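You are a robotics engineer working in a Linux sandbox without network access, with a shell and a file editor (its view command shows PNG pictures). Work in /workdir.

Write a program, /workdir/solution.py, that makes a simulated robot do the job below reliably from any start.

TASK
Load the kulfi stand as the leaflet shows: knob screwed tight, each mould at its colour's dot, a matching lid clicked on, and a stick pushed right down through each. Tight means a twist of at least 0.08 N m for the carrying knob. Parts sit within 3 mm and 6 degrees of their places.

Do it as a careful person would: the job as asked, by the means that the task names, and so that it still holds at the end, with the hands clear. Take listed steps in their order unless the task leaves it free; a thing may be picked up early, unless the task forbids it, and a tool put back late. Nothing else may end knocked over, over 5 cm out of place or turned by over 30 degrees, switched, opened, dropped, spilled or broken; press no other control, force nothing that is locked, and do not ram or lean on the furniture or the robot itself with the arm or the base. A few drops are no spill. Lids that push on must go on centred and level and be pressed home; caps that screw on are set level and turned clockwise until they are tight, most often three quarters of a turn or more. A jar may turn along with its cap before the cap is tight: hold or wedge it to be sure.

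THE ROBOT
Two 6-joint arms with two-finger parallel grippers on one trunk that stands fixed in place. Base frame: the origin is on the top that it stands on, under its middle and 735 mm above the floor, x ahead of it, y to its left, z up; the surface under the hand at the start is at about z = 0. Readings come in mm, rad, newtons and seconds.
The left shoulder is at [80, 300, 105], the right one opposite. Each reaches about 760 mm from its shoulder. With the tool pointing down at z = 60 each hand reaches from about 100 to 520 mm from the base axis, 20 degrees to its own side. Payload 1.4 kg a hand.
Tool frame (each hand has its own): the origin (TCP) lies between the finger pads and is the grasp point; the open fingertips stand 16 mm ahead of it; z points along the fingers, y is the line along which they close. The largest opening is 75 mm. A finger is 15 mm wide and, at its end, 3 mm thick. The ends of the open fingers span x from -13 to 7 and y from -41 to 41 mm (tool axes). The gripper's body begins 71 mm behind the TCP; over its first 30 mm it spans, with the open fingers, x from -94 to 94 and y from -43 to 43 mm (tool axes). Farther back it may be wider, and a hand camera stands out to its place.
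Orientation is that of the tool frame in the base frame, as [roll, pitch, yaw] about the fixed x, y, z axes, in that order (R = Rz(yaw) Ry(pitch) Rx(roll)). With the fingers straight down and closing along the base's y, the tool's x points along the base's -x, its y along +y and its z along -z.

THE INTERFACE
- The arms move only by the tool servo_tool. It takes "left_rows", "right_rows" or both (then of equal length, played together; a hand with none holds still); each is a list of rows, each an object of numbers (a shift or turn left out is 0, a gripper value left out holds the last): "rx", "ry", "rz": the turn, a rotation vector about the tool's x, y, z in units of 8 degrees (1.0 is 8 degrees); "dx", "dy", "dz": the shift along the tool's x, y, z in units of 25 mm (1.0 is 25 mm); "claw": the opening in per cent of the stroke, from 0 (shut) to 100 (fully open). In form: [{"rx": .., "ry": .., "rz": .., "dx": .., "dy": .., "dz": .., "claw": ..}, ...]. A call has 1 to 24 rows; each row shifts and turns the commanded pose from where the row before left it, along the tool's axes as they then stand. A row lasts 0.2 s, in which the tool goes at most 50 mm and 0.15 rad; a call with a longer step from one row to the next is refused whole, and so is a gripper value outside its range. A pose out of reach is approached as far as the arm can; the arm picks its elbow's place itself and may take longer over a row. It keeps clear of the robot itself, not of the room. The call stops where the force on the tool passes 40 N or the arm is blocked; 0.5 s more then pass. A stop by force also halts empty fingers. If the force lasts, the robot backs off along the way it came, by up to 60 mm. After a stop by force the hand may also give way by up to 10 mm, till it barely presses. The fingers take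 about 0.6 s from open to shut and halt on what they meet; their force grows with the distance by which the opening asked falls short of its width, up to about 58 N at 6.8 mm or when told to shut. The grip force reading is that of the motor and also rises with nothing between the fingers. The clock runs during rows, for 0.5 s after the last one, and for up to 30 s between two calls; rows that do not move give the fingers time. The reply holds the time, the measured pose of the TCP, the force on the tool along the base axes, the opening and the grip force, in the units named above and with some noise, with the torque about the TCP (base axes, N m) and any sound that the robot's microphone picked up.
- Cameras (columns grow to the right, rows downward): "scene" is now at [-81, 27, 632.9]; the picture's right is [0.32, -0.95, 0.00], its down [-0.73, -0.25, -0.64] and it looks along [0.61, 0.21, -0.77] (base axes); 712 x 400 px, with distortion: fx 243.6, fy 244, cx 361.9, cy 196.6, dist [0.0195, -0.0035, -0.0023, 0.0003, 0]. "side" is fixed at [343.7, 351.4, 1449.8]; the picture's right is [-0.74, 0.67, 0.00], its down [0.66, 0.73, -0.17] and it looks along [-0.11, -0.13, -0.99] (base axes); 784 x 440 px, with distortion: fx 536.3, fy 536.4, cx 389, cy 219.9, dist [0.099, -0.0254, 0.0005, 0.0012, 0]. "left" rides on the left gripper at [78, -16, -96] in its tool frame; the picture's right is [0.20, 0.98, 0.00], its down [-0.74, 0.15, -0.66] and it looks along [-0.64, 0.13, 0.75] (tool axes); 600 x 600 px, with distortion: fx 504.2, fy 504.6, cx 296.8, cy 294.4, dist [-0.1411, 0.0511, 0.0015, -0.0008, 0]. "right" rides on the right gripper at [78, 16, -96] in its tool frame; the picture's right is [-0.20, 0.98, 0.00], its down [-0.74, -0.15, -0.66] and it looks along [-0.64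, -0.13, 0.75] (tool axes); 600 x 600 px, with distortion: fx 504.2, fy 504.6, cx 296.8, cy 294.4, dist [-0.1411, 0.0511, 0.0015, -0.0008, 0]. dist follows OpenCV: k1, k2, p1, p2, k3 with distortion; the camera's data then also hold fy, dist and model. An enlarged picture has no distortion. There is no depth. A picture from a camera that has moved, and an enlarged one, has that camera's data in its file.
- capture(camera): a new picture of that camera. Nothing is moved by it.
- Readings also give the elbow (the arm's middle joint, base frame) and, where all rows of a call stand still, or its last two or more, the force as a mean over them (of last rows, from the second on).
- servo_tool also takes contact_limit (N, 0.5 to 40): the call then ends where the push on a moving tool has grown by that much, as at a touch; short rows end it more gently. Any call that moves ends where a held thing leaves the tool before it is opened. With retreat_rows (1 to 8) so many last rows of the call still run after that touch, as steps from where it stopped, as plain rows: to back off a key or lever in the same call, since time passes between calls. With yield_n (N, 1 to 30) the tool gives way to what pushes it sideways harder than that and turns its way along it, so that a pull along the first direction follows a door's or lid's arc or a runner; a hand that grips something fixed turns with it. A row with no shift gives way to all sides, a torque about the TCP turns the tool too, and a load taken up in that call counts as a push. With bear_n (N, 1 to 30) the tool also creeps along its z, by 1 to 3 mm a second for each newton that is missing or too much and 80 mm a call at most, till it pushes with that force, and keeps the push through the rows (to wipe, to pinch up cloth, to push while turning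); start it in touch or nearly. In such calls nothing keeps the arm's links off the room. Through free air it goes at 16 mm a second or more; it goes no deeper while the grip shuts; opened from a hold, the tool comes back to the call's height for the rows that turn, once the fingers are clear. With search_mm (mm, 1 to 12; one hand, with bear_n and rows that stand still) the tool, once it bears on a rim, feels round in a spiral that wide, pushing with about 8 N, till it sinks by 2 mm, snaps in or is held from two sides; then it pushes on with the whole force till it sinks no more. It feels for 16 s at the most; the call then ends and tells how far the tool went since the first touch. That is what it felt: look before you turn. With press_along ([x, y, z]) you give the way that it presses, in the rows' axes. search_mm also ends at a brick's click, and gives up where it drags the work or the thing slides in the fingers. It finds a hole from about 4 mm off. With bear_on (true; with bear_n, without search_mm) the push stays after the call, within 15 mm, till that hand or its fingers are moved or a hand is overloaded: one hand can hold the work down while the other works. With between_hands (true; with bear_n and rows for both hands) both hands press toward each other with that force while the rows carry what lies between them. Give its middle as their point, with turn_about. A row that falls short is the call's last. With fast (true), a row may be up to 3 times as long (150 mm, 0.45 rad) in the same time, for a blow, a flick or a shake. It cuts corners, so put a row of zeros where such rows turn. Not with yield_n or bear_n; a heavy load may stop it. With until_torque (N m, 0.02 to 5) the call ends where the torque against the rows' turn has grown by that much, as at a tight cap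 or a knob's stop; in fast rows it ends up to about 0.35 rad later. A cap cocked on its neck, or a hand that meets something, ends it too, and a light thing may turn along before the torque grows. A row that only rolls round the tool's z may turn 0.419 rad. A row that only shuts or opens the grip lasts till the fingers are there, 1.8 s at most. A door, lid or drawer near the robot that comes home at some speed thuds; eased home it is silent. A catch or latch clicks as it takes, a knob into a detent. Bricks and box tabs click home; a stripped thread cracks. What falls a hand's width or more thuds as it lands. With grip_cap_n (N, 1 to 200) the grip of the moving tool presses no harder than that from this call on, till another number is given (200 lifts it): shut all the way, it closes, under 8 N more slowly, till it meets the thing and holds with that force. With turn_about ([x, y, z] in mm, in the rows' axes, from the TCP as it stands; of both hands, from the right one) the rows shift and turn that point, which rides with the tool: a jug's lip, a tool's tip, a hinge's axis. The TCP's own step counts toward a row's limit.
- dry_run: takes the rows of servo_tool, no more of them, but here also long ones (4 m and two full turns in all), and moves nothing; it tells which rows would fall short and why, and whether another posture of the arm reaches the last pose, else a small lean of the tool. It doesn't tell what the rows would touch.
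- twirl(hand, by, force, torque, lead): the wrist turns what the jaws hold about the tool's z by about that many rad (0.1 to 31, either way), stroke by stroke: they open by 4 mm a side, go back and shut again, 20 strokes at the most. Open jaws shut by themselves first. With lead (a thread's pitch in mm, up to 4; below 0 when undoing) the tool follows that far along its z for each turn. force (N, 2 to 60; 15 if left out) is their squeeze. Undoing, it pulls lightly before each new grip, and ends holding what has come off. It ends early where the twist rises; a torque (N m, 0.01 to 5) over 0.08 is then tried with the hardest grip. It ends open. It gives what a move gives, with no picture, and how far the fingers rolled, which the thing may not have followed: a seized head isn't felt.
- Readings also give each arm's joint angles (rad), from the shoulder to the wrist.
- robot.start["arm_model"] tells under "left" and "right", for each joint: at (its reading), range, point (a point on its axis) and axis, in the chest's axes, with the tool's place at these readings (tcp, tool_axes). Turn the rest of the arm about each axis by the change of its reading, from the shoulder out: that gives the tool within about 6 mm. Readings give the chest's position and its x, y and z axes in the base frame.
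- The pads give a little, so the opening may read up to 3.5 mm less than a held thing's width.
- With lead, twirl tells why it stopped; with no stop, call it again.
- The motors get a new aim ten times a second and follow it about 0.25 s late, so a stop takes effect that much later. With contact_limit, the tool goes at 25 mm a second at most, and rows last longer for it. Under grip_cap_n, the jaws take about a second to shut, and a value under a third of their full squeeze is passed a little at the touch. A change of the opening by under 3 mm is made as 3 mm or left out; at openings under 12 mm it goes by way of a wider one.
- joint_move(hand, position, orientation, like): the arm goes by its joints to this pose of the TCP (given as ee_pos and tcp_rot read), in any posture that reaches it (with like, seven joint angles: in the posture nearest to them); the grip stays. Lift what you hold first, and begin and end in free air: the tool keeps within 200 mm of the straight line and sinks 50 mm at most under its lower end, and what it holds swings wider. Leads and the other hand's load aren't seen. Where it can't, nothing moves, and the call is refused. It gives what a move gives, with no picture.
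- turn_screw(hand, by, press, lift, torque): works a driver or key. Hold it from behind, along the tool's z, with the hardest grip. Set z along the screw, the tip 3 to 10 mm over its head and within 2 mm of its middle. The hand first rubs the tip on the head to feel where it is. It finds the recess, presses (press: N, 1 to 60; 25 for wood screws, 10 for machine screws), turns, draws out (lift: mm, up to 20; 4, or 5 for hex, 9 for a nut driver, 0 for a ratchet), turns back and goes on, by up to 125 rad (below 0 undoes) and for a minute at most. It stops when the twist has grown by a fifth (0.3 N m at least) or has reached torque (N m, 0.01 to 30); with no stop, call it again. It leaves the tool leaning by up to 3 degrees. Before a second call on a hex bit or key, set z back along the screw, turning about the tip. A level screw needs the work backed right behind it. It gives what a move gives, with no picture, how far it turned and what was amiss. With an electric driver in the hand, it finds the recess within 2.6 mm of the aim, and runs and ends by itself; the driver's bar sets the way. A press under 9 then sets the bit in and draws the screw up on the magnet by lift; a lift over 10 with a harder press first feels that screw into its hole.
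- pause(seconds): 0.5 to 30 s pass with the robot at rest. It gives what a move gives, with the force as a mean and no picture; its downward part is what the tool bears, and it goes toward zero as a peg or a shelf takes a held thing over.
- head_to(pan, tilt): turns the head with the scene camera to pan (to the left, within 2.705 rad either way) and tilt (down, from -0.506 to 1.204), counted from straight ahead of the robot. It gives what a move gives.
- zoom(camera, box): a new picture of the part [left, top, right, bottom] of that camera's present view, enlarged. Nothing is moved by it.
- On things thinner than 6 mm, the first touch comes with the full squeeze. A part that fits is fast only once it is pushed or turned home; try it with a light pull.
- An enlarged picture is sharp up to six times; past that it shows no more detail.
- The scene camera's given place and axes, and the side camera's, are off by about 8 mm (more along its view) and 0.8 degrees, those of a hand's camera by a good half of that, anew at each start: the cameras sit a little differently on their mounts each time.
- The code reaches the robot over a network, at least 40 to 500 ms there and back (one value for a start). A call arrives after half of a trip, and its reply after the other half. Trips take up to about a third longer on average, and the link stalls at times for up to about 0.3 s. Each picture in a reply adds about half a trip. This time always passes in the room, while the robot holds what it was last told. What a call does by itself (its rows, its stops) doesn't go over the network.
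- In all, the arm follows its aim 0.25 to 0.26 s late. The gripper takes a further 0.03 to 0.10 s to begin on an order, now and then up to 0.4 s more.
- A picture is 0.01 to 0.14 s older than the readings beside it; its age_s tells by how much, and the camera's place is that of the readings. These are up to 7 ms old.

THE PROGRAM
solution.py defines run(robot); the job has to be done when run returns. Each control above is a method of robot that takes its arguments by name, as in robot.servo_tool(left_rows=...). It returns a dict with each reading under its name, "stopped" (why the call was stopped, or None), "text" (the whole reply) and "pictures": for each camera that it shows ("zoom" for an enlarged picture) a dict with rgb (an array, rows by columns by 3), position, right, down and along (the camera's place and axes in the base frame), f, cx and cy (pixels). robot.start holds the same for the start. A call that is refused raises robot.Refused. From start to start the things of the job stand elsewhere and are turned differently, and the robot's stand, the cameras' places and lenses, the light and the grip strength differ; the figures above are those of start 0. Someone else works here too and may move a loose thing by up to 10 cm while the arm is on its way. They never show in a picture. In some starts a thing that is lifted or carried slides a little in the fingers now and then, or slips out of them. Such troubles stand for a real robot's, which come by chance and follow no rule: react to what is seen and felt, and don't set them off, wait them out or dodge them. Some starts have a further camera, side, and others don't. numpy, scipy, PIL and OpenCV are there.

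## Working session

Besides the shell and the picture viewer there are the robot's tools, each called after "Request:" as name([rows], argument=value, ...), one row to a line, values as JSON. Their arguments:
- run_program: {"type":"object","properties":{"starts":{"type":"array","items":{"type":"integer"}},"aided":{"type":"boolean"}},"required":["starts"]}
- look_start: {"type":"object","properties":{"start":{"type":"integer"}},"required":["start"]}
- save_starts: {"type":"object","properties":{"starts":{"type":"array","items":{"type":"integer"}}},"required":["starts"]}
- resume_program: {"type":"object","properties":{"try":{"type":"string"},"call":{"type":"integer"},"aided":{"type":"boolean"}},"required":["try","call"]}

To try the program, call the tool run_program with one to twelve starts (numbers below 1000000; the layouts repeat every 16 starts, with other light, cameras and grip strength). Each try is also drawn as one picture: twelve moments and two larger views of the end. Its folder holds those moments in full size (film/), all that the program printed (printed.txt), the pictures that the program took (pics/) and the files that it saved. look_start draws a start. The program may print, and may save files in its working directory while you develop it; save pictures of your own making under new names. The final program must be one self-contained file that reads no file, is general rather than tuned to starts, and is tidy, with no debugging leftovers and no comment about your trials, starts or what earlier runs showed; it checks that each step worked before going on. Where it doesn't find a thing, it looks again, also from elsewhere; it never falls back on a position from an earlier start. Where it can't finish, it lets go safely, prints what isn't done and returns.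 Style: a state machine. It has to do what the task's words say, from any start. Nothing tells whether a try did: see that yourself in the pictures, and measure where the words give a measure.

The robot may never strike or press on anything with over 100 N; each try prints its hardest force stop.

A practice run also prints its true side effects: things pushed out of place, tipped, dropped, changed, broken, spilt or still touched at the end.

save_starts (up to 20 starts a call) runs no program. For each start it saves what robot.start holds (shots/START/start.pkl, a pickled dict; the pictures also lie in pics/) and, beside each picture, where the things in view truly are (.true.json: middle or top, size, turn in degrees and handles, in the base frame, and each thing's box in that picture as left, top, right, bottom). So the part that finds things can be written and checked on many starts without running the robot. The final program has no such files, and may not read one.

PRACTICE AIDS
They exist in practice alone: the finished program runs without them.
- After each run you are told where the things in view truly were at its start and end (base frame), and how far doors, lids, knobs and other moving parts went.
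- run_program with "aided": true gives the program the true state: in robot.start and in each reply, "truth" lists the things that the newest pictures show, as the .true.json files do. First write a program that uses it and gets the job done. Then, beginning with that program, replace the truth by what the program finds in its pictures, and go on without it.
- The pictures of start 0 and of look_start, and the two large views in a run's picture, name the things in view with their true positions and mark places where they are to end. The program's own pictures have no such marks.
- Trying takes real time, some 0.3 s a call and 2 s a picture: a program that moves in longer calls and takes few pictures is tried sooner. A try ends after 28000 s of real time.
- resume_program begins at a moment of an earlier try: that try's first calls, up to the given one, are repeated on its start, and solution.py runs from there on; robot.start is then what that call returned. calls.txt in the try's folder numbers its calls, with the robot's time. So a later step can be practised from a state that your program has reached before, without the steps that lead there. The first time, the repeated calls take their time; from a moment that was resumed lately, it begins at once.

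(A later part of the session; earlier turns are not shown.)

```bash
cd /workdir && awk -F'|' '$1>=1100 && $1<=1147' runs/025_start25/log.txt | grep -v "sup 0.[0-4].*[0-9]\]$\|truth" | cut -c1-210 | sed 's/stopped in row.*//' | grep -v "audit\|see .* lid\|see .* mould\|see knob"| head -70;  grep -E "^11[0-4][0-9].*truth.*stick" runs/025_start25/log.txt | cut -c1-100
```

```text
1100|1567    servo r 1  [369.9, -383.8, 104.2] F [-2.7, -0.1, -1.5] T [0.08, -0.02, 0.02] o 39.7 0.0  
1100|1567 settle [ 0.26 -0.03  0.96] 0.24
1101|1568    servo r 1 {'grip_cap_n': 50} [370.9, -384.2, 104.9] F [-1.3, -0.4, 0.3] T [-0.01, 0.0, 0.0] o 5.4 55.0  
1102|1571    servo r 11 {'contact_limit': 22} [372.0, -383.5, 149.5] F [-5.7, 2.0, -5.6] T [-0.04, -0.14, 0.03] o 5.4 55.0  
1103|1571 see stick True sup 0.94 [ 369.13 -388.21   57.33] lean 1.76 d [-0.91  0.15 -0.92]
1103|1571 hold [-3.03 -0.32  0.49] [-27.56  -0.17 -50.23]
1103|1571 STATE insert
1104|1574    servo r 9  [323.1, -252.9, 244.1] F [3.5, -2.0, 3.3] T [0.02, -0.11, 0.17] o 5.4 55.0  
1105|1575    servo r 6  [225.5, -222.4, 220.1] F [2.7, -1.6, -2.7] T [0.13, -0.13, 0.14] o 5.4 54.9  
1106|1575 see stick True sup 0.89 [ 228.07 -225.12  127.18] lean 0.52 d [-0.24 -0.07 -0.04]
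1106|1575 hold [-3.04 -0.19  0.54] [-27.92  -0.03 -50.03]
1107|1575 see register yaw 0.37 sup 0.5 [-2.15 -2.96 -0.15] lean 0.03 d [-0.66 -1.47 -0.17]
1107|1575 settle [-1.69 -1.23 -7.69] 0.37
1108|1577    servo r 1  [221.9, -224.2, 211.9] F [0.3, 2.2, 2.4] T [-0.03, 0.05, -0.05] o 5.4 55.3  
1108|1577 settle [3.01 0.33 0.75] 0.59
1109|1578    servo r 1  [222.6, -223.4, 212.4] F [-0.2, -4.0, -3.3] T [-0.02, 0.06, 0.13] o 5.4 54.5  
1109|1578 settle [ 1.77 -0.44  0.19] 0.33
1110|1578 see register yaw -0.11 sup 0.52 [0.87 0.88 0.21] lean 0.03 d [0.48 0.52 0.24]
1110|1578 see stick True sup 0.86 [ 224.53 -225.71  120.02] lean 0.13 d [ 0.02 -0.02  0.65]
1110|1578 hold [-2.94 -0.42  0.24] [-27.83  -0.02 -50.08]
1110|1578 centre [-1.47  1.   76.72] 0.13
1111|1579    servo r 1  [224.1, -223.2, 212.1] F [-0.2, 1.2, 1.7] T [-0.03, 0.04, -0.01] o 5.4 55.2  
1112|1579 see register yaw -0.12 sup 0.53 [ 0.66 -0.15 -0.18] lean 0.03 d [ 0.24 -0.57 -0.19]
1112|1579 see stick True sup 0.87 [ 226.79 -225.39  118.99] lean 0.86 d [ 0.03  0.04 -0.34]
1112|1579 hold [-2.22 -0.43  0.29] [-27.42  -0.02 -50.31]
1112|1579 centre [ 0.72  0.72 75.87] 0.86
1113|1580    servo r 1  [224.6, -223.4, 211.6] F [0.2, 1.5, 0.6] T [0.0, 0.03, 0.0] o 5.4 54.9  
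1114|1580 see register yaw -0.11 sup 0.53 [ 0.18  0.36 -0.16] lean 0.03 d [-0.21 -0.05 -0.2 ]
1114|1580 see stick True sup 0.87 [ 226.39 -225.86  118.83] lean 0.45 d [-0.15  0.05  0.42]
1114|1580 hold [-2.49 -0.4  -0.15] [-27.62  -0.01 -50.2 ]
1114|1580 centre [ 0.34  0.46 75.91] 0.45
1115|1582    servo r 7 {'contact_limit': 22} [232.6, -220.4, 205.9] F [-3.2, -3.6, 7.9] T [-0.09, 0.15, 0.06] o 5.4 55.3  
1116|1582 see stick True sup 0.82 [ 241.22 -221.4   114.03] lean 4.82 d [-0.28 -0.39 -0.02]
1116|1582 hold [-2.41 -0.05 -0.21] [-28.02   0.88 -49.97]
1116|1582 entered [15.34 -3.36 71.06]
1117|1599    servo r 8 {'bear_n': 10, 'press_along': [0.5559610461161167, 0.0028543281265311395, 0.8312034456211099], 'search_mm': 4} [231.8, -220.6, 203.7] F [0.1, -1.0, 14.9] T [-0.1, 0.03, -0.01] o 5.4 55.4 
1118|1600    servo r 4 {'contact_limit': 0.5} [237.1, -218.4, 210.7] F [-0.8, 0.2, -0.7] T [0.1, -0.17, 0.02] o 5.4 55.8 
1119|1600 see stick True sup 0.5 [ 268.   -213.44   97.84] lean 17.46 d [  3.76  -0.34 -25.91]
1119|1600 see stick True sup 0.55 [ 275.77 -209.5   103.72] lean 26.56 d [ -2.09  -2.05 -25.92]
1119|1600 see stick True sup 0.92 [ 247.37 -218.83  120.18] lean 6.43 d [-0.37 -0.41  0.08]
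1119|1600 hold [-2.26 -0.43 -0.51] [-36.49   0.67 -44.16]
1119|1600 entered [21.95 -4.33 77.18]
1119|1600 TROUBLE the stick did not go in
1119|1600 STATE recover
1120|1602    pause r 0 {'seconds': 1.5} [235.3, -219.0, 209.0] F [-0.8, -0.3, -0.6] T [0.09, -0.15, 0.02] o 5.4 55.5  
1121|1602 see stick True sup 0.87 [ 243.96 -219.84  118.63] lean 5.56 d [-0.44  0.01  0.35]
1121|1602 hold [-2.35 -0.28 -0.93] [-36.68   0.63 -44.01]
1122|1604    servo r 4  [251.9, -268.4, 218.7] F [-2.9, 3.3, -2.9] T [0.03, -0.07, -0.07] o 5.4 55.0  
1123|1606    servo r 9  [232.7, -417.2, 201.5] F [0.5, 1.9, -1.1] T [-0.03, -0.04, -0.03] o 5.4 55.0  
1124|1606 see stand sup 0.49 [ 278.9  -189.56   64.34] lean 0.55
1124|1606 STATE check
1125|1608    servo r 4  [250.4, -356.1, 216.5] F [-1.4, -1.9, -4.5] T [0.0, -0.1, 0.06] o 5.4 54.7  
1126|1611    servo r 10  [198.0, -192.8, 214.3] F [1.1, -3.0, -0.1] T [0.12, -0.05, 0.1] o 5.4 55.1  
1128|1613    servo r 4  [216.1, -218.4, 231.4] F [-1.1, 1.0, -0.9] T [-0.05, 0.02, -0.03] o 5.4 55.3  
1130|1615    servo r 4  [220.9, -246.5, 214.9] F [1.9, 1.1, 4.5] T [-0.06, 0.16, -0.06] o 5.4 55.0  
1131|1615 see stick True sup 0.87 [ 338.38 -160.44   42.79] lean 0.42 d [ 0.43 -2.22  0.48]
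1131|1615 see stick True sup 0.87 [ 338.58 -159.93   42.3 ] lean 0.35 d [ 0.76 -1.81 -0.02]
1131|1615 see stick True sup 0.94 [ 281.66 -126.3    42.73] lean 0.29 d [ 0.91 -0.95  0.44]
1131|1615 see stick True sup 0.91 [ 281.62 -126.06   42.37] lean 0.23 d [ 0.93 -0.73  0.08]
1131|1615 see stick True sup 0.86 [ 280.95 -125.53   42.06] lean 0.4 d [ 0.09 -0.01 -0.23]
1131|1615 see stick True sup 0.93 [ 222.62 -160.08   43.23] lean 0.22 d [ 0.54 -0.97  0.39]
1131|1615 see stick True sup 0.94 [ 222.65 -159.87   43.  ] lean 0.11 d [ 0.48 -0.87  0.16]
1131|1615 see stick True sup 0.85 [ 222.27 -159.12   42.58] lean 0.07 d [ 0.02 -0.05 -0.26]
1131|1615 see stick True sup 0.89 [ 339.76 -225.4    42.61] lean 0.3 d [-0.05 -1.09  0.02]
1131|1615 see stick True sup 0.85 [ 339.45 -224.34   42.53] lean 0.37 d [-0.36  0.12 -0.06]
1131|1615 STATE choose
1132|1619    servo r 7  [247.2, -121.7, 228.1] F [2.2, 1.8, 4.2] T [-0.15, 0.13, -0.11] o 5.4 54.3  
1133|1622    servo r 10  [162.5, 17.8, 129.6] F [0.0, -3.2, 0.4] T [-0.06, 0.07, 0.05] o 5.4 54.9  
1134|1627    servo r 24 {'contact_limit': 16} [166.7, 30.7, 24.0] F [-0.5, 1.8, 5.5] T [-0.22, -0.04, -0.1] o 5.1 54.6  
1135|1628    servo r 4 {'contact_limit': 0.5} [166.9, 32.2, 25.2] F [-0.3, 0.3, 0.2] T [0.09, -0.04, 0.01] o 5.1 55.3 
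```

```bash
cd /workdir; ls; wc -l src/*.py
```

```text
build.py
cache
dev
pics
replay.py
runs
shots
solution.py
src
start0
    89 src/a_head.py
    69 src/b_kin.py
   439 src/c_vis.py
   140 src/d_room.py
   348 src/e_arm.py
    91 src/f_cal.py
   374 src/g_look.py
   322 src/h_hand.py
   401 src/z_job.py
  2273 total
```

```bash
cd /workdir; cat src/z_job.py
```

```text
# ---------------------------------------------------------------- the job

# For each part: how high over its seat it begins to go in, how much higher it is first brought,
# and to what height it is lowered before it is worked home.
ENTRIES = {KNOB: (POST_TOP - KNOB_SEAT, 5, THREAD - 1),
           MOULD: (DECK - MOULD_SEAT, 8, 12),
           LID: (MOULD.height - LID_SEAT, 34, 4),
           STICK: (LID_SEAT + LID.height - STICK_SEAT, 10, 50)}


class Job:
    """The state machine. Each state is a method that returns the next state, or None at the end."""

    PATIENCE = 16       # troubles after which the job is given up

    def __init__(self, robot):
        self.robot, self.room = robot, Room()
        self.left, self.right = self.arms = [Arm(robot, hand, self.room) for hand in ("left", "right")]
        self.left.other, self.right.other = self.right, self.left
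        self.eyes = Eyes(robot, self.room, self.arms)
        self.hands = Hands(self.room, self.eyes)
        self.album, self.hints = [], []
        self.part = self.ring = None        # what is being fitted, and where
        self.calibrated, self.checks, self.troubles = False, 0, 0

    def run(self):
        state = self.survey
        state = RESTORE(self, DEV['snap'])  #dev
        while state:
            SNAP(self, state.__name__)  #dev
            LOG('STATE', state.__name__)  #dev
            if state.__name__ in STOP.split(): return  #dev
            try:
                state = state()
            except (Trouble, self.robot.Refused) as trouble:
                print(f"{state.__name__}: {trouble}")
                LOG('TROUBLE', trouble)  #dev
                self.troubles += 1
                if self.part:
                    self.part.setbacks += 1
                if self.troubles < self.PATIENCE and state != self.finish:
                    state = self.recover if self.calibrated else self.survey
                else:
                    state = self.finish if self.troubles < self.PATIENCE + 3 else self.report

    # Helpers

    def park(self, arm):
        """Hold the hand high over its own side, out of the other arm's way."""
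        side = np.sign(arm.chain.base[1])
        place = arm.chain.base + heading(side * 35 * DEG) * 210 + UP * 205
        if np.linalg.norm(arm.pose[0] - place) > 20:
            arm.travel(arm.postures(place, tool_frame(side * 35 * DEG, 20 * DEG))[0])

    def free_spot(self):
        """A bare spot of the table that both hands reach."""
        places = grid_around(np.array([220.0, 20, 0]), 130, 10)
        reach = np.max([np.linalg.norm(places - arm.chain.base, axis=1) for arm in self.arms], 0)
        held = [arm.load for arm in self.arms]
        free = np.minimum(self.room.elbow_room(places), self.room.distance(places + 10 * UP, held, 80.0) - 15)
        return places[np.argmax(4 * np.minimum(free, 55) - np.maximum(reach, 340) - 0.2 * np.abs(places[:, 0] - 210))]

    def put_aside(self, arm):
        self.park(arm.other)
        self.hands.set_down(arm, self.free_spot())

    def open_rings(self, shape):
        """The places that still lack a part of this shape, the farthest first."""
        rings = [POST] if shape is KNOB else sorted(
            range(6), key=lambda ring: -gap(self.room.stand.world(STAND.rings[ring]), self.right.chain.base))
        return [ring for ring in rings if not (part := self.room.in_ring(shape, ring)) or not part.done]

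    def suits(self, part, ring):
        """Whether the part is in this place, or is free to go there."""
        inside = self.room.in_ring(part.shape, ring)
        if inside or part.ring is not None or part.lost:
            return inside is part
        return part.shape.colour != "any" or part.colour == STAND.COLOURS[ring]

    def urgency(self, part):
        """A sort key that puts first what is held, has not failed, is half fitted, or lies in the way."""
        in_the_way = gap(part.pose.world(part.shape.middle), self.room.stand.origin) < 105 or lean(part.pose.axis) > 35 * DEG
        return part not in (self.left.load, self.right.load), part.setbacks // 2, part.ring is None, not in_the_way

    def taker(self, part):
        """An arm that can get at the part, with the other one out of its way."""
        near = gap(part.pose.origin, self.right.chain.base) < 430
        for arm in self.arms[::-1 if near else 1]:
            self.park(arm.other)
            if self.hands.plan_grip(arm, part, part.pose)[1]:
                return arm
        raise Trouble(f"neither hand can get at the {part}")

    def shortfall(self):
        """How far above its seat the right hand has to stop with a part that it holds awkwardly."""
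        arm = self.right
        if arm.load is None or arm.grip.cost < AWKWARD:
            return 0
        return max(GRIPS[arm.load.shape][0].height - arm.grip.height, 0) + 12

    def beneath(self):
        """The parts that the present one goes on or through."""
        below = {LID: [MOULD], STICK: [MOULD, LID]}.get(self.part.shape, [])
        return [self.room.in_ring(shape, self.ring) for shape in below]

    def take_hold(self):
        """Have the present part in the right hand, where it stands in its place."""
        if self.right.load is not self.part:
            self.hands.take(self.right, self.part, lift=False)

    # States

    def survey(self):
        """Find the stand and most parts with the scene camera."""
        eyes, head, room = self.eyes, self.eyes.head, self.room
        for arm in self.arms:
            tcp, frame = arm.pose
            if tcp[2] < 160:
                outward = unit((tcp - arm.chain.base) * [1, 1, 0])
                arm.slide(tcp + UP * 25, frame)
                arm.slide(tcp * [1, 1, 0] + UP * 185, turn(np.cross(outward, UP) * 14 * DEG) @ frame)
        for arm in self.arms:
            self.park(arm)
        self.robot.head_to(pan=0.2 * np.sin(2.0 * self.troubles), tilt=1.0)
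        head.look(np.array([280.0, 0, 0]), 900)
        for y in (-150, 0, -300, 150):
            room.stand = room.stand or eyes.stand_in(head.look(np.array([280.0, y, DECK]), 420), (280, y), 220)
        view = room.stand and head.look(room.stand.origin, 220)
        pose = view and eyes.stand_in(view, room.stand.origin, 30)
        if not pose:
            room.stand = None
            raise Trouble("the stand is not in sight")
        eyes.calibration.sightings = []
        eyes.calibration.add_stand(view, pose)
        eyes.calibration.solve()
        room.note_fixtures()
        self.album = eyes.overview()
        for shape in (LID, MOULD, KNOB):
            eyes.discover(shape, eyes.resting_leads(self.album, shape, usual=True), self.album, needed=1)
        room.note_fixtures()
        return self.calibrate

    def calibrate(self):
        """Look at the stand from several sides with each hand, and work out the arms' errors."""
        room, eyes = self.room, self.eyes
        for arm, sides in ((self.right, ((0, 15), (-55, 10), (-30, 30), (30, 32), (65, 12), (20, 5))),
                           (self.left, ((0, 12), (-30, 25), (30, 15)))):
            self.park(arm.other)
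            ahead, seen = np.arctan2(*(room.stand.origin - arm.chain.base)[1::-1]), 0
            for side, tilt in sides:
                if eyes.vantage(arm, room.stand.origin, ahead + side * DEG, tilt * DEG):
                    view = arm.look(room.stand.origin + 10 * UP, 200)
                    pose = eyes.stand_in(view, room.stand.origin, 70)
                    if pose:
                        eyes.calibration.add_stand(view, pose)
                        seen += 1
            if seen < len(sides) / 3:
                raise Trouble(f"the {arm.hand} hand does not see the stand")
        eyes.calibration.solve()
        return self.inventory

    def inventory(self):
        """Look at all parts from near by, and refine the calibration with them."""
        room, eyes = self.room, self.eyes
        seen = [(view, part, pose) for view in self.album for part in room.parts
                if eyes.in_sight(view, part) and (pose := eyes.measure(view, part, 10, eyes.resting(part, 10)))]
        for view, part, pose in seen:
            eyes.calibration.add(view, part, pose)
        near = []
        for arm, shapes, places in (
                (self.left, (LID, MOULD), ((-40, 210, 0), (-15, 270, 25), (-10, 160, -50), (15, 260, -25),
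                                           (35, 290, 20), (55, 170, 45), (10, 220, 60), (-45, 130, -60))),
                (self.right, (KNOB,), ((38, 370, -30), (38, 370, 20), (-10, 190, -45), (-10, 250, 10), (-15, 200, 50)))):
            self.park(arm.other)
            for bearing, reach, side in places:
                point = arm.chain.base + heading(bearing * DEG) * reach + UP * 50
                if eyes.vantage(arm, point, (bearing + side) * DEG):
                    eyes.calibration.add_fingers(arm)
                    near.append(arm.look(point, 400))
                    for part in eyes.review(near[-1], shapes, 25):
                        eyes.calibration.add(near[-1], part, part.pose)
                    eyes.calibration.solve()
        eyes.calibration.solve(0.7)
        for view in self.album + near:
            camera, state = view.source
            view.eye, view.frame = camera.camera(state, camera.errors)
        for view in self.album:
            room.note_table(view)
        DEV['job'], DEV['views'] = self, near + self.album  #dev
        if 'census' in STOP: return None  #dev
        self.hints = eyes.census(near + self.album)
        room.note_fixtures()
        self.calibrated = True
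        TRUTH(self)  #dev
        if DROP == 'drill': return DRILL(self)  #dev
        return self.choose if eyes.complete() else self.search

    def choose(self):
        """Go on with the first step of the leaflet that is not done."""
        self.part = None
        for shape, work in ((KNOB, self.screw), (MOULD, self.seat), (LID, self.click), (STICK, self.push)):
            rings = self.open_rings(shape)
            parts = sorted(self.room.all(shape), key=lambda part: gap(part.pose.origin, self.right.chain.base))
            options = [part for ring in rings for part in parts if self.suits(part, ring)]
            if options:
                self.part = min(options, key=self.urgency)
                self.ring = self.part.ring
                for arm in self.arms:
                    if arm.load not in (None, self.part):
                        self.put_aside(arm)
                return self.fetch if self.ring is None else work
            if rings:
                raise Trouble(f"a {shape.name} is missing")
        self.checks += 1
        return self.check if self.checks < 3 else self.finish

    def fetch(self):
        """Get the part into the right hand, held so that it can be fitted; else it is set down on the way."""
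        part = self.part
        for _ in range(6):
            arm = next((arm for arm in self.arms if arm.load is part), None)
            if arm is None:
                arm = self.taker(part)
                self.hands.take(arm, part)
            if part.shape is STICK:
                fits = abs(arm.grip.tilt) <= STEEPEST
            else:
                fits = arm.grip.cost < AWKWARD and lean(-arm.hold.axis) < 38 * DEG
            if fits and arm is self.right:
                return self.insert
            self.put_aside(arm)
        raise Trouble(f"the {part} does not stay upright")

    def insert(self):
        """Bring the held part over the first place that the hand can get at, and start it in."""
        arm, hands, part, short = self.right, self.hands, self.part, self.shortfall()
        mouth, hover, until = ENTRIES[part.shape]
        self.park(self.left)
        for ring in self.open_rings(part.shape):
            if self.suits(part, ring):
                self.ring, target = ring, self.room.seat(part.shape, ring).raised(short)
                cost, posture = hands.plan_bring(arm, target, mouth + hover - short, self.beneath())
                if cost < np.inf:
                    break
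        else:
            self.put_aside(arm)
            raise Trouble(f"the {part} cannot be brought to its place as it is held")
        arm.travel(posture)
        hands.inspect(arm)
        for support in self.beneath()[-1:]:
            hands.glance_fitted(arm, support)
        hands.enter(arm, self.ring, mouth, until)
        return self.choose

    def screw(self):
        """Turn the knob clockwise, stroke by stroke, until it resists on its shoulder."""
        arm, hands, room, knob = self.right, self.hands, self.room, self.part
        self.take_hold()
        axes = room.stand.frame
        for _ in range(24):
            near, follows = room.offset(knob)[1] < 1.8, angle_between(axes, room.stand.frame) > 5 * DEG
            if hands.twist(arm, 0.05 if near or follows else 0.12, 10 * follows) and room.offset(knob)[1] < 2:
                knob.home = True
                hands.let_go(arm, 20)
                return self.verify
            hands.wind_back(arm)
        raise Trouble("the knob does not get tight")

    def seat(self):
        """Stand the mould down in the middle of its ring."""
        arm, hands, seat = self.right, self.hands, self.room.seat(MOULD, self.ring)
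        if arm.load is None:
            self.take_hold()
            arm.creep(arm.pose[0] + 14 * UP, arm.pose[1])
            hands.inspect(arm, self.eyes.register(arm, self.part.pose.at(45)))
            seat = self.room.seat(MOULD, self.ring)
        arm.settle(*hands.aim(arm, seat.raised(12)), within=0.8)
        hands.lower(arm, seat.raised(-3))
        self.part.home = True
        return self.verify

    def click(self):
        """Press the lid on until it snaps; one that has been pressed twice in its place is on."""
        arm, lid = self.right, self.part
        again = arm.load is None
        self.take_hold()
        for force in (25, 30):
            lid.home = arm.push(-self.room.stand.axis, force) or lid.home
            LOG('after push', lid.home, self.room.offset(lid))  #dev
            if lid.home:
                break
        lid.home = lid.home or again
        self.hands.let_go(arm, 35)
        return self.verify

    def push(self):
        """Push the stick right down; one that is held awkwardly is let go part way, to be taken afresh."""
        arm, hands, stick, short = self.right, self.hands, self.part, self.shortfall()
        self.take_hold()
        seat = self.room.seat(STICK, self.ring)
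        if self.room.offset(stick)[1] > (short or 8):
            arm.creep(*hands.aim(arm, seat.raised(short or 8)))
        if short:
            hands.let_go(arm, 45)
            stick.lose()
            return self.check
        arm.push(-seat.axis, 13)
        above = self.room.offset(stick)[1]
        LOG('after push', self.room.offset(stick))  #dev
        hands.let_go(arm, 30)
        stick.home, stick.pose = above < 3.5 + stick.setbacks, seat.raised(max(above, 0))
        return self.verify

    def verify(self):
        """Measure the part that was just let go, if need be from other sides."""
        arm, part = self.right, self.part
        top = part.pose.at(part.shape.height)
        outward = np.arctan2(*(top - self.room.stand.origin)[1::-1])
        for side in (None, 100, -100, 180):
            if side is None or self.eyes.vantage(arm, top, outward + side * DEG, height=top[2] + 60):
                if self.hands.glance_fitted(arm, part):
                    LOG('seated', str(part), part.home, self.room.offset(part))  #dev
                    part.done = part.home and self.room.sits(part, 0.3 * part.setbacks)
                    if part.done:
                        return self.choose
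        raise Trouble(f"the {part} is not home")

    def check(self):
        """Look the stand over from three sides, and see what is in it and what has come out of place."""
        arm, eyes, room = self.right, self.eyes, self.room
        self.park(self.left)
        ahead = np.arctan2(*(room.stand.origin - arm.chain.base)[1::-1])
        views = [eyes.register(arm, room.stand.origin + 50 * UP, 230) for side in (-50, 0, 50)
                 if eyes.vantage(arm, room.stand.origin + 50 * UP, ahead + side * DEG, 25 * DEG, 215.0)]
        eyes.audit(views)
        if not any(self.open_rings(shape) for shape in COUNTS):
            return self.finish
        return self.choose if eyes.complete() else self.search

    def recover(self):
        """Get the hands clear, and make sure of what they hold and of the stand."""
        for arm in self.arms:
            self.hands.get_clear(arm)
        for arm in self.arms:
            try:
                if arm.load:
                    self.hands.inspect(arm)
            except Trouble:
                self.park(arm.other)
                self.hands.abandon(arm, self.free_spot())
        for arm in self.arms:
            self.park(arm)
        self.eyes.relocate()
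        return self.check

    def search(self):
        """Look for missing parts with the head, and then from near by, at the likeliest places first."""
        eyes, room = self.eyes, self.room
        for arm in self.arms:
            self.park(arm)
        overview = eyes.overview()
        last = [part.pose.world(part.shape.middle) * [1, 1, 0] + 25 * UP for part in room.parts if part.lost]
        tour = [np.array([x, y, 25.0]) for x in (160, 320) for y in range(-450, 481, 155)]
        tour.sort(key=lambda place: min((gap(place, other) for other in last), default=-place[1]))
        places, visited = self.hints[:3] + eyes.census(overview)[:3] + last + tour, []
        self.hints = []
        while places and not eyes.complete():
            place = places.pop(0)
            if all(gap(place, other) > 30 for other in visited):
                visited.append(place)
                arm = self.right if place[1] < 60 else self.left
                self.park(arm.other)
                ahead = np.arctan2(*(place - arm.chain.base)[1::-1])
                views = [arm.look(place, 300) for side in (-45, 0, 45) if eyes.vantage(arm, place, ahead + side * DEG)]
                places[:0] = eyes.census(views, overview, place)[:1] if views else []
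        if not any(part.done for part in room.parts):
            room.note_fixtures()
        TRUTH(self)  #dev
        if not eyes.complete() and self.part is None and self.troubles > 1:
            return self.finish
        return self.choose

    def finish(self):
        """Put down what is held, and draw the hands clear."""
        for arm in self.arms:
            self.hands.get_clear(arm)
            if arm.load:
                self.hands.abandon(arm, self.free_spot())
            self.park(arm)
        return self.report

    def report(self):
        """Tell what is not done."""
        left = {shape.name: count - sum(part.done for part in self.room.all(shape)) for shape, count in COUNTS.items()}
        undone = ", ".join(f"{count} x {name}" for name, count in left.items() if count)
        print(f"Not done: {undone}." if undone else "The kulfi stand is loaded.")
        return None


def run(robot):
    Job(robot).run()
```

```bash
cd /workdir; cat src/a_head.py src/b_kin.py src/d_room.py
```

```text
"""Load the kulfi stand: knob, moulds, lids and sticks, in the leaflet's order.

Both arms are first calibrated against the stand with their hand cameras. The left hand
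brings moulds and lids to a free spot of the table, and the right hand fits them.
Every part is measured by fitting its outline to a picture: before it is taken, while it
is held, and after it is let go. Lengths are in mm and angles in rad, in the base frame.
"""
from dataclasses import dataclass, replace
from itertools import product

import cv2
import numpy as np
from scipy.optimize import least_squares
from scipy.spatial.transform import Rotation

UP = np.array([0.0, 0.0, 1.0])
DEG = np.pi / 180
FLAVOURS = ["pink", "green", "orange"]
# Hue and its leeway in degrees, the least saturation and the least brightness.
TINTS = {"pink": (335, 34, 0.09, 0.1), "green": (108, 46, 0.08, 0.1), "orange": (29, 21, 0.22, 0.1),
         "full pink": (338, 24, 0.38, 0.25), "full green": (106, 28, 0.36, 0.15), "full orange": (25, 14, 0.62, 0.33),
         "wood": (34, 18, 0.22, 0.2), "table": (210, 30, 0.06, 0.1)}
GREY = np.array([1.02, 1.0, 0.96])      # the boards' colour, by which the cameras are balanced

BOARD = 12.0            # top of the two boards
HOLDER = 42.0           # top of the mould rack and of the stick block
DECK = 63.0             # the stand's plate with the dots and rings
POST_TOP = 141.8        # end of the stand's threaded stud
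KNOB_SEAT = 130.3       # shoulder that the knob is screwed down on
THREAD = 6.0            # how far the knob goes down while it is screwed on, at 1 mm a turn
MOULD_SEAT = 18.0       # foot of a mould in the stand
LID_SEAT = 80.0         # a lid's lower edge over the foot of its mould
STICK_SEAT = 25.5       # a stick's lower end over the foot of its mould
DOT_CIRCLE = 29.0
RING_CIRCLE = 66.0
POST = 6                # the knob's place, numbered after the six rings


class Trouble(Exception):
    """A step did not work; the job goes on after a fresh look."""


# ---------------------------------------------------------------- geometry

def unit(v):
    return v / np.linalg.norm(v, axis=-1, keepdims=True)


def turn(vector):
    return Rotation.from_rotvec(np.reshape(vector, (-1, 3))).as_matrix().reshape(np.shape(vector) + (3,))


def heading(angle):
    """Level unit vectors at these azimuths."""
    return np.stack([np.cos(angle), np.sin(angle), np.zeros_like(angle)], -1)


def lean(axis):
    """The angle between an axis and the vertical."""
    return float(np.arccos(np.clip(axis[2], -1, 1)))


def swing(a, b):
    """The shortest rotation that takes direction a to direction b."""
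    normal = np.cross(a, b)
    size = np.linalg.norm(normal)
    if size < 1e-9:
        return np.eye(3) if a @ b > 0 else np.diag([1.0, -1.0, -1.0])
    return turn(normal / size * np.arctan2(size, a @ b))


def tool_frame(azimuth, tilt):
    """Tool axes with a level closing line and fingers that lean by tilt toward the azimuth."""
    azimuth, tilt = np.broadcast_arrays(np.asarray(azimuth, float), np.asarray(tilt, float))
    ahead, sin, cos = heading(azimuth), np.sin(tilt)[..., None], np.cos(tilt)[..., None]
    x, z = -ahead * cos - UP * sin, ahead * sin - UP * cos
    return np.stack([x, np.cross(z, x), z], -1)


def angle_between(a, b):
    """The angle of the rotation between two sets of axes."""
    return np.arccos(np.clip(((a * b).sum((-2, -1)) - 1) / 2, -1, 1))


def gap(a, b):
    """The level distance between two points."""
    return float(np.hypot(a[0] - b[0], a[1] - b[1]))


# ---------------------------------------------------------------- kinematics

class Chain:
    """The six joints of an arm as turns about z, y, y, y, x and z from a square posture."""

    JOINTS = [0, 1, 3, 4, 5, 6]
    SQUARE = np.array([0, 0, 1, 1, 1, 0]) * np.pi / 2
    AXES = np.eye(3)[[2, 1, 1, 1, 0, 2]]
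    TOOL = np.diag([-1.0, 1.0, -1.0])

    def __init__(self, model, chest):
        points = np.array(model["point"])[self.JOINTS] + chest
        axes = unit(np.array(model["axis"])[self.JOINTS])
        tcp = np.array(model["tcp"]) + chest
        for i, change in enumerate(self.SQUARE - np.array(model["at"])[self.JOINTS]):
            rotation = turn(axes[i] * change)
            tcp = rotation @ (tcp - points[i]) + points[i]
            points[i + 1:] = (points[i + 1:] - points[i]) @ rotation.T + points[i]
            axes[i + 1:] = axes[i + 1:] @ rotation.T
        self.signs = np.sign((axes * self.AXES).sum(1))
        limits = self.angles(np.array(model["range"]).T)
        self.low, self.high = limits.min(0), limits.max(0)
        self.base = points[0] * [1, 1, 0]
        wrist = np.array([points[5, 0], self.base[1], points[4, 2]])
        self.hand = self.TOOL @ (tcp - wrist)
        # The joints in the arm's plane, as complex numbers: outward + 1j * upward.
        plane = [complex(p[0] - self.base[0], p[2]) for p in (*points[1:4], wrist)]
        self.shoulder, self.links = plane[0], np.diff(plane)

    def angles(self, readings):
        return (np.asarray(readings)[..., self.JOINTS] - self.SQUARE) * self.signs

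    def forward(self, q):
        """The TCP and tool axes for one posture or an array of postures."""
        q = np.asarray(q)
        frame = np.eye(3)
        for axis, angle in zip((0, 1, 4, 5), (q[..., 0], q[..., 1:4].sum(-1), q[..., 4], q[..., 5])):
            frame = frame @ turn(angle[..., None] * self.AXES[axis])
        frame = frame @ self.TOOL
        return self.joints(q)[..., 3, :] + frame @ self.hand, frame

    def joints(self, q):
        """Shoulder, elbow, the wrist's two joints, and the far end of the wrist's motor."""
        links = np.r_[self.links, 55.0] * np.exp(-1j * np.cumsum(q[..., 1:4], -1)[..., [0, 1, 2, 2]])
        plane = self.shoulder + np.cumsum(np.concatenate([0 * links[..., :1], links], -1), -1)
        return self.base + heading(q[..., :1]) * plane.real[..., None] + UP * plane.imag[..., None]

    def inverse(self, tcp, frame):
        """The elbow-up posture for each pose; NaN where the arm is too short."""
        wrist = tcp - frame @ self.hand - self.base
        yaw = np.arctan2(wrist[..., 1], wrist[..., 0])
        m = turn(-yaw[..., None] * UP) @ frame @ self.TOOL
        pitch = np.arctan2(m[..., 0, 2], m[..., 2, 2])
        reach = (np.hypot(wrist[..., 0], wrist[..., 1]) + 1j * wrist[..., 2]
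                 - self.links[2] * np.exp(-1j * pitch) - self.shoulder)
        upper, fore = np.abs(self.links[:2])
        with np.errstate(invalid="ignore"):
            bend = np.arccos((np.abs(reach) ** 2 - upper ** 2 - fore ** 2) / (2 * upper * fore))
        elbow = bend + np.angle(self.links[1] / self.links[0])
        shoulder = np.angle((self.links[0] + self.links[1] * np.exp(-1j * elbow)) * reach.conj())
        return np.stack([yaw, shoulder, elbow, pitch - shoulder - elbow,
                         np.arcsin(np.clip(-m[..., 1, 2], -1, 1)),
                         np.arctan2(m[..., 1, 0], m[..., 1, 1])], -1)

    def slack(self, q):
        """How far each posture is from the nearest joint limit; negative beyond it."""
        return np.nan_to_num(np.minimum(q - self.low, self.high - q), nan=-9).min(-1)


# ---------------------------------------------------------------- the room

@dataclass(eq=False)
class Part:
    shape: Turned
    colour: str
    pose: Pose
    ring: int = None        # the ring that it stands in or over
    done: bool = False      # fitted and checked
    lost: bool = False      # not where it was last seen
    home: bool = False      # felt or heard to go home
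    setbacks: int = 0       # how often a step with it has failed

    def lose(self):
        self.ring, self.done, self.lost, self.home = None, False, True, False

    def __str__(self):
        return f"{self.colour} {self.shape.name}" if self.colour in FLAVOURS else self.shape.name


@dataclass(eq=False)
class Box:
    low: np.ndarray
    high: np.ndarray


class Room:
    """What is known of the table: the stand, the parts, and what else the hands must keep off."""

    CELL = 2.0
    CORNER = np.array([0.0, -560.0])

    def __init__(self):
        self.stand = None
        self.parts = []
        self.holders = []       # the mould rack and the stick block
        self.leaflet = np.inf, 0.0      # x of its foot, y of its near end
        self.basket = np.inf    # y of its near rim
        self.bare = np.zeros((280, 610), bool)

    def all(self, shape):
        return [part for part in self.parts if part.shape is shape]

    def in_ring(self, shape, ring):
        return next((part for part in self.all(shape) if part.ring == ring), None)

    def seat(self, shape, ring):
        """Where a part of this shape belongs."""
        if shape is KNOB:
            return Pose(self.stand.at(KNOB_SEAT - DECK), self.stand.frame)
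        if shape is MOULD:
            return Pose(self.stand.world(STAND.rings[ring] + UP * (MOULD_SEAT - DECK)), self.stand.frame)
        if shape is LID:
            top, depth = self.in_ring(MOULD, ring).pose.at(MOULD.height), MOULD.height - LID_SEAT
        else:
            top, depth = self.in_ring(LID, ring).pose.at(LID.height), LID_SEAT + LID.height - STICK_SEAT
        return Pose(top - self.stand.axis * depth, self.stand.frame)

    def offset(self, part):
        """How far the top of a fitted part is aside of its place and above it, and how far it leans."""
        seat = self.seat(part.shape, part.ring)
        x, y, z = seat.local(part.pose.at(part.shape.height))
        return np.hypot(x, y), z - part.shape.height, lean(part.pose.axis @ seat.frame)

    def sits(self, part, leeway=0.0):
        """Whether a fitted part is in its place, as far as a picture can tell."""
        aside, above, leaning = self.offset(part)
        leeway += 1.3 * (part.shape is STICK)
        return aside < 2.9 + leeway and abs(above) < 2.4 + leeway and leaning < (5 + leeway) * DEG

    def shift_stand(self, move):
        """Move the stand, with what is fitted in it, by a rigid motion."""
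        self.stand = carried(self.stand, move.origin, move.frame)
        for part in self.parts:
            if part.done:
                part.pose = carried(part.pose, move.origin, move.frame)

    def cells(self):
        x, y = np.indices(self.bare.shape) * self.CELL + self.CORNER[:, None, None]
        return np.dstack([x, y, 0 * x])

    def note_table(self, view):
        """Mark where the view shows the bare table top."""
        blue = view.paint("table", self.cells()) > 0.6
        self.bare |= cv2.erode(blue.astype(np.uint8), np.ones((3, 3), np.uint8)) > 0

    def elbow_room(self, points):
        """How far the bare table top reaches round each point; parts that rest on it don't count."""
        bare, cells = self.bare.copy(), self.cells()
        for part in self.parts:
            if part.pose.world(part.shape.hull)[:, 2].min() < BOARD / 2 and not part.lost:
                bare |= np.linalg.norm(cells - part.pose.world(part.shape.middle), axis=-1) < 34
        reach = cv2.distanceTransform(bare.astype(np.uint8), cv2.DIST_L2, 5) * self.CELL
        return sample(reach, (points[..., 1::-1] - self.CORNER[::-1]) / self.CELL)

    def note_fixtures(self):
        """Place the holders round their parts, the leaflet behind them and the basket beside them."""
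        self.holders = []
        for shape, rim in ((MOULD, [33, 33, 0]), (STICK, [23, 24, 0])):
            feet = [p.pose.origin * [1, 1, 0] for p in self.all(shape) if lean(p.pose.axis) < 10 * DEG]
            feet = [foot for foot in feet if gap(foot, np.median(feet, 0)) < 130]
            if feet:
                self.holders.append(Box(np.min(feet, 0) - rim, np.max(feet, 0) + rim + UP * HOLDER))
                if shape is MOULD and len(feet) > 3:
                    self.basket = np.max(feet, 0)[1] + 70
        places = np.array([p.pose.origin for p in self.all(MOULD) + self.all(LID)] + [np.zeros(3)])
        self.leaflet = max(places[:, 0].max() + 35, self.stand.origin[0] + 123), self.stand.origin[1] + 285

    def distance(self, points, ignore=(), beyond=40.0):
        """How far the points are from the nearest thing on the table; at most beyond."""
        flat = points.reshape(-1, 3)
        nearest = np.full(len(flat), beyond)
        low = np.flatnonzero(flat[:, 2] < KNOB_SEAT + 45 + beyond)
        x, y, z = flat[low].T
        things = [(part.shape, part.pose) for part in self.parts if part not in ignore and not part.lost]
        for shape, pose in things + [(STAND, self.stand)] * (self.stand is not None and STAND not in ignore):
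            ends, reach = np.array([pose.origin, pose.at(shape.height)]), shape.radius + beyond
            (x0, y0, _), (x1, y1, z1) = ends.min(0) - reach, ends.max(0) + reach
            near = low[(x > x0) & (x < x1) & (y > y0) & (y < y1) & (z < z1)]
            nearest[near] = np.minimum(nearest[near], shape.distance(*pose.local(flat[near]).T))
        for box in self.holders:
            if box not in ignore:
                nearest[low] = np.minimum(nearest[low], np.maximum(box.low - flat[low], flat[low] - box.high).max(1))
        return nearest.reshape(points.shape[:-1])

    def fence(self, points):
        """How far the points are from the leaflet, the basket, the trunk and the table's far side."""
        x, y, z = np.moveaxis(points, -1, 0)
        foot, end = self.leaflet
        leaflet = np.maximum(np.maximum((foot + 0.27 * z - x) * 0.96, end - y), z - 300)
        return np.min([leaflet, np.maximum(self.basket - y, z - 100), np.hypot(x, y) - 55, foot + 170 - x], 0)

    def cover(self, *ignore, below=-np.inf):
        """A test for points that are too low, or that things other than the ignored ones hide."""
        def hidden(points, eye):
            rays = points[:, None] + unit(eye - points)[:, None] * np.arange(1.0, 170, 4.5)[:, None]
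            return (self.distance(rays, ignore, 0.0) < -0.7).any(1) | (points[:, 2] < below)
        return hidden
```

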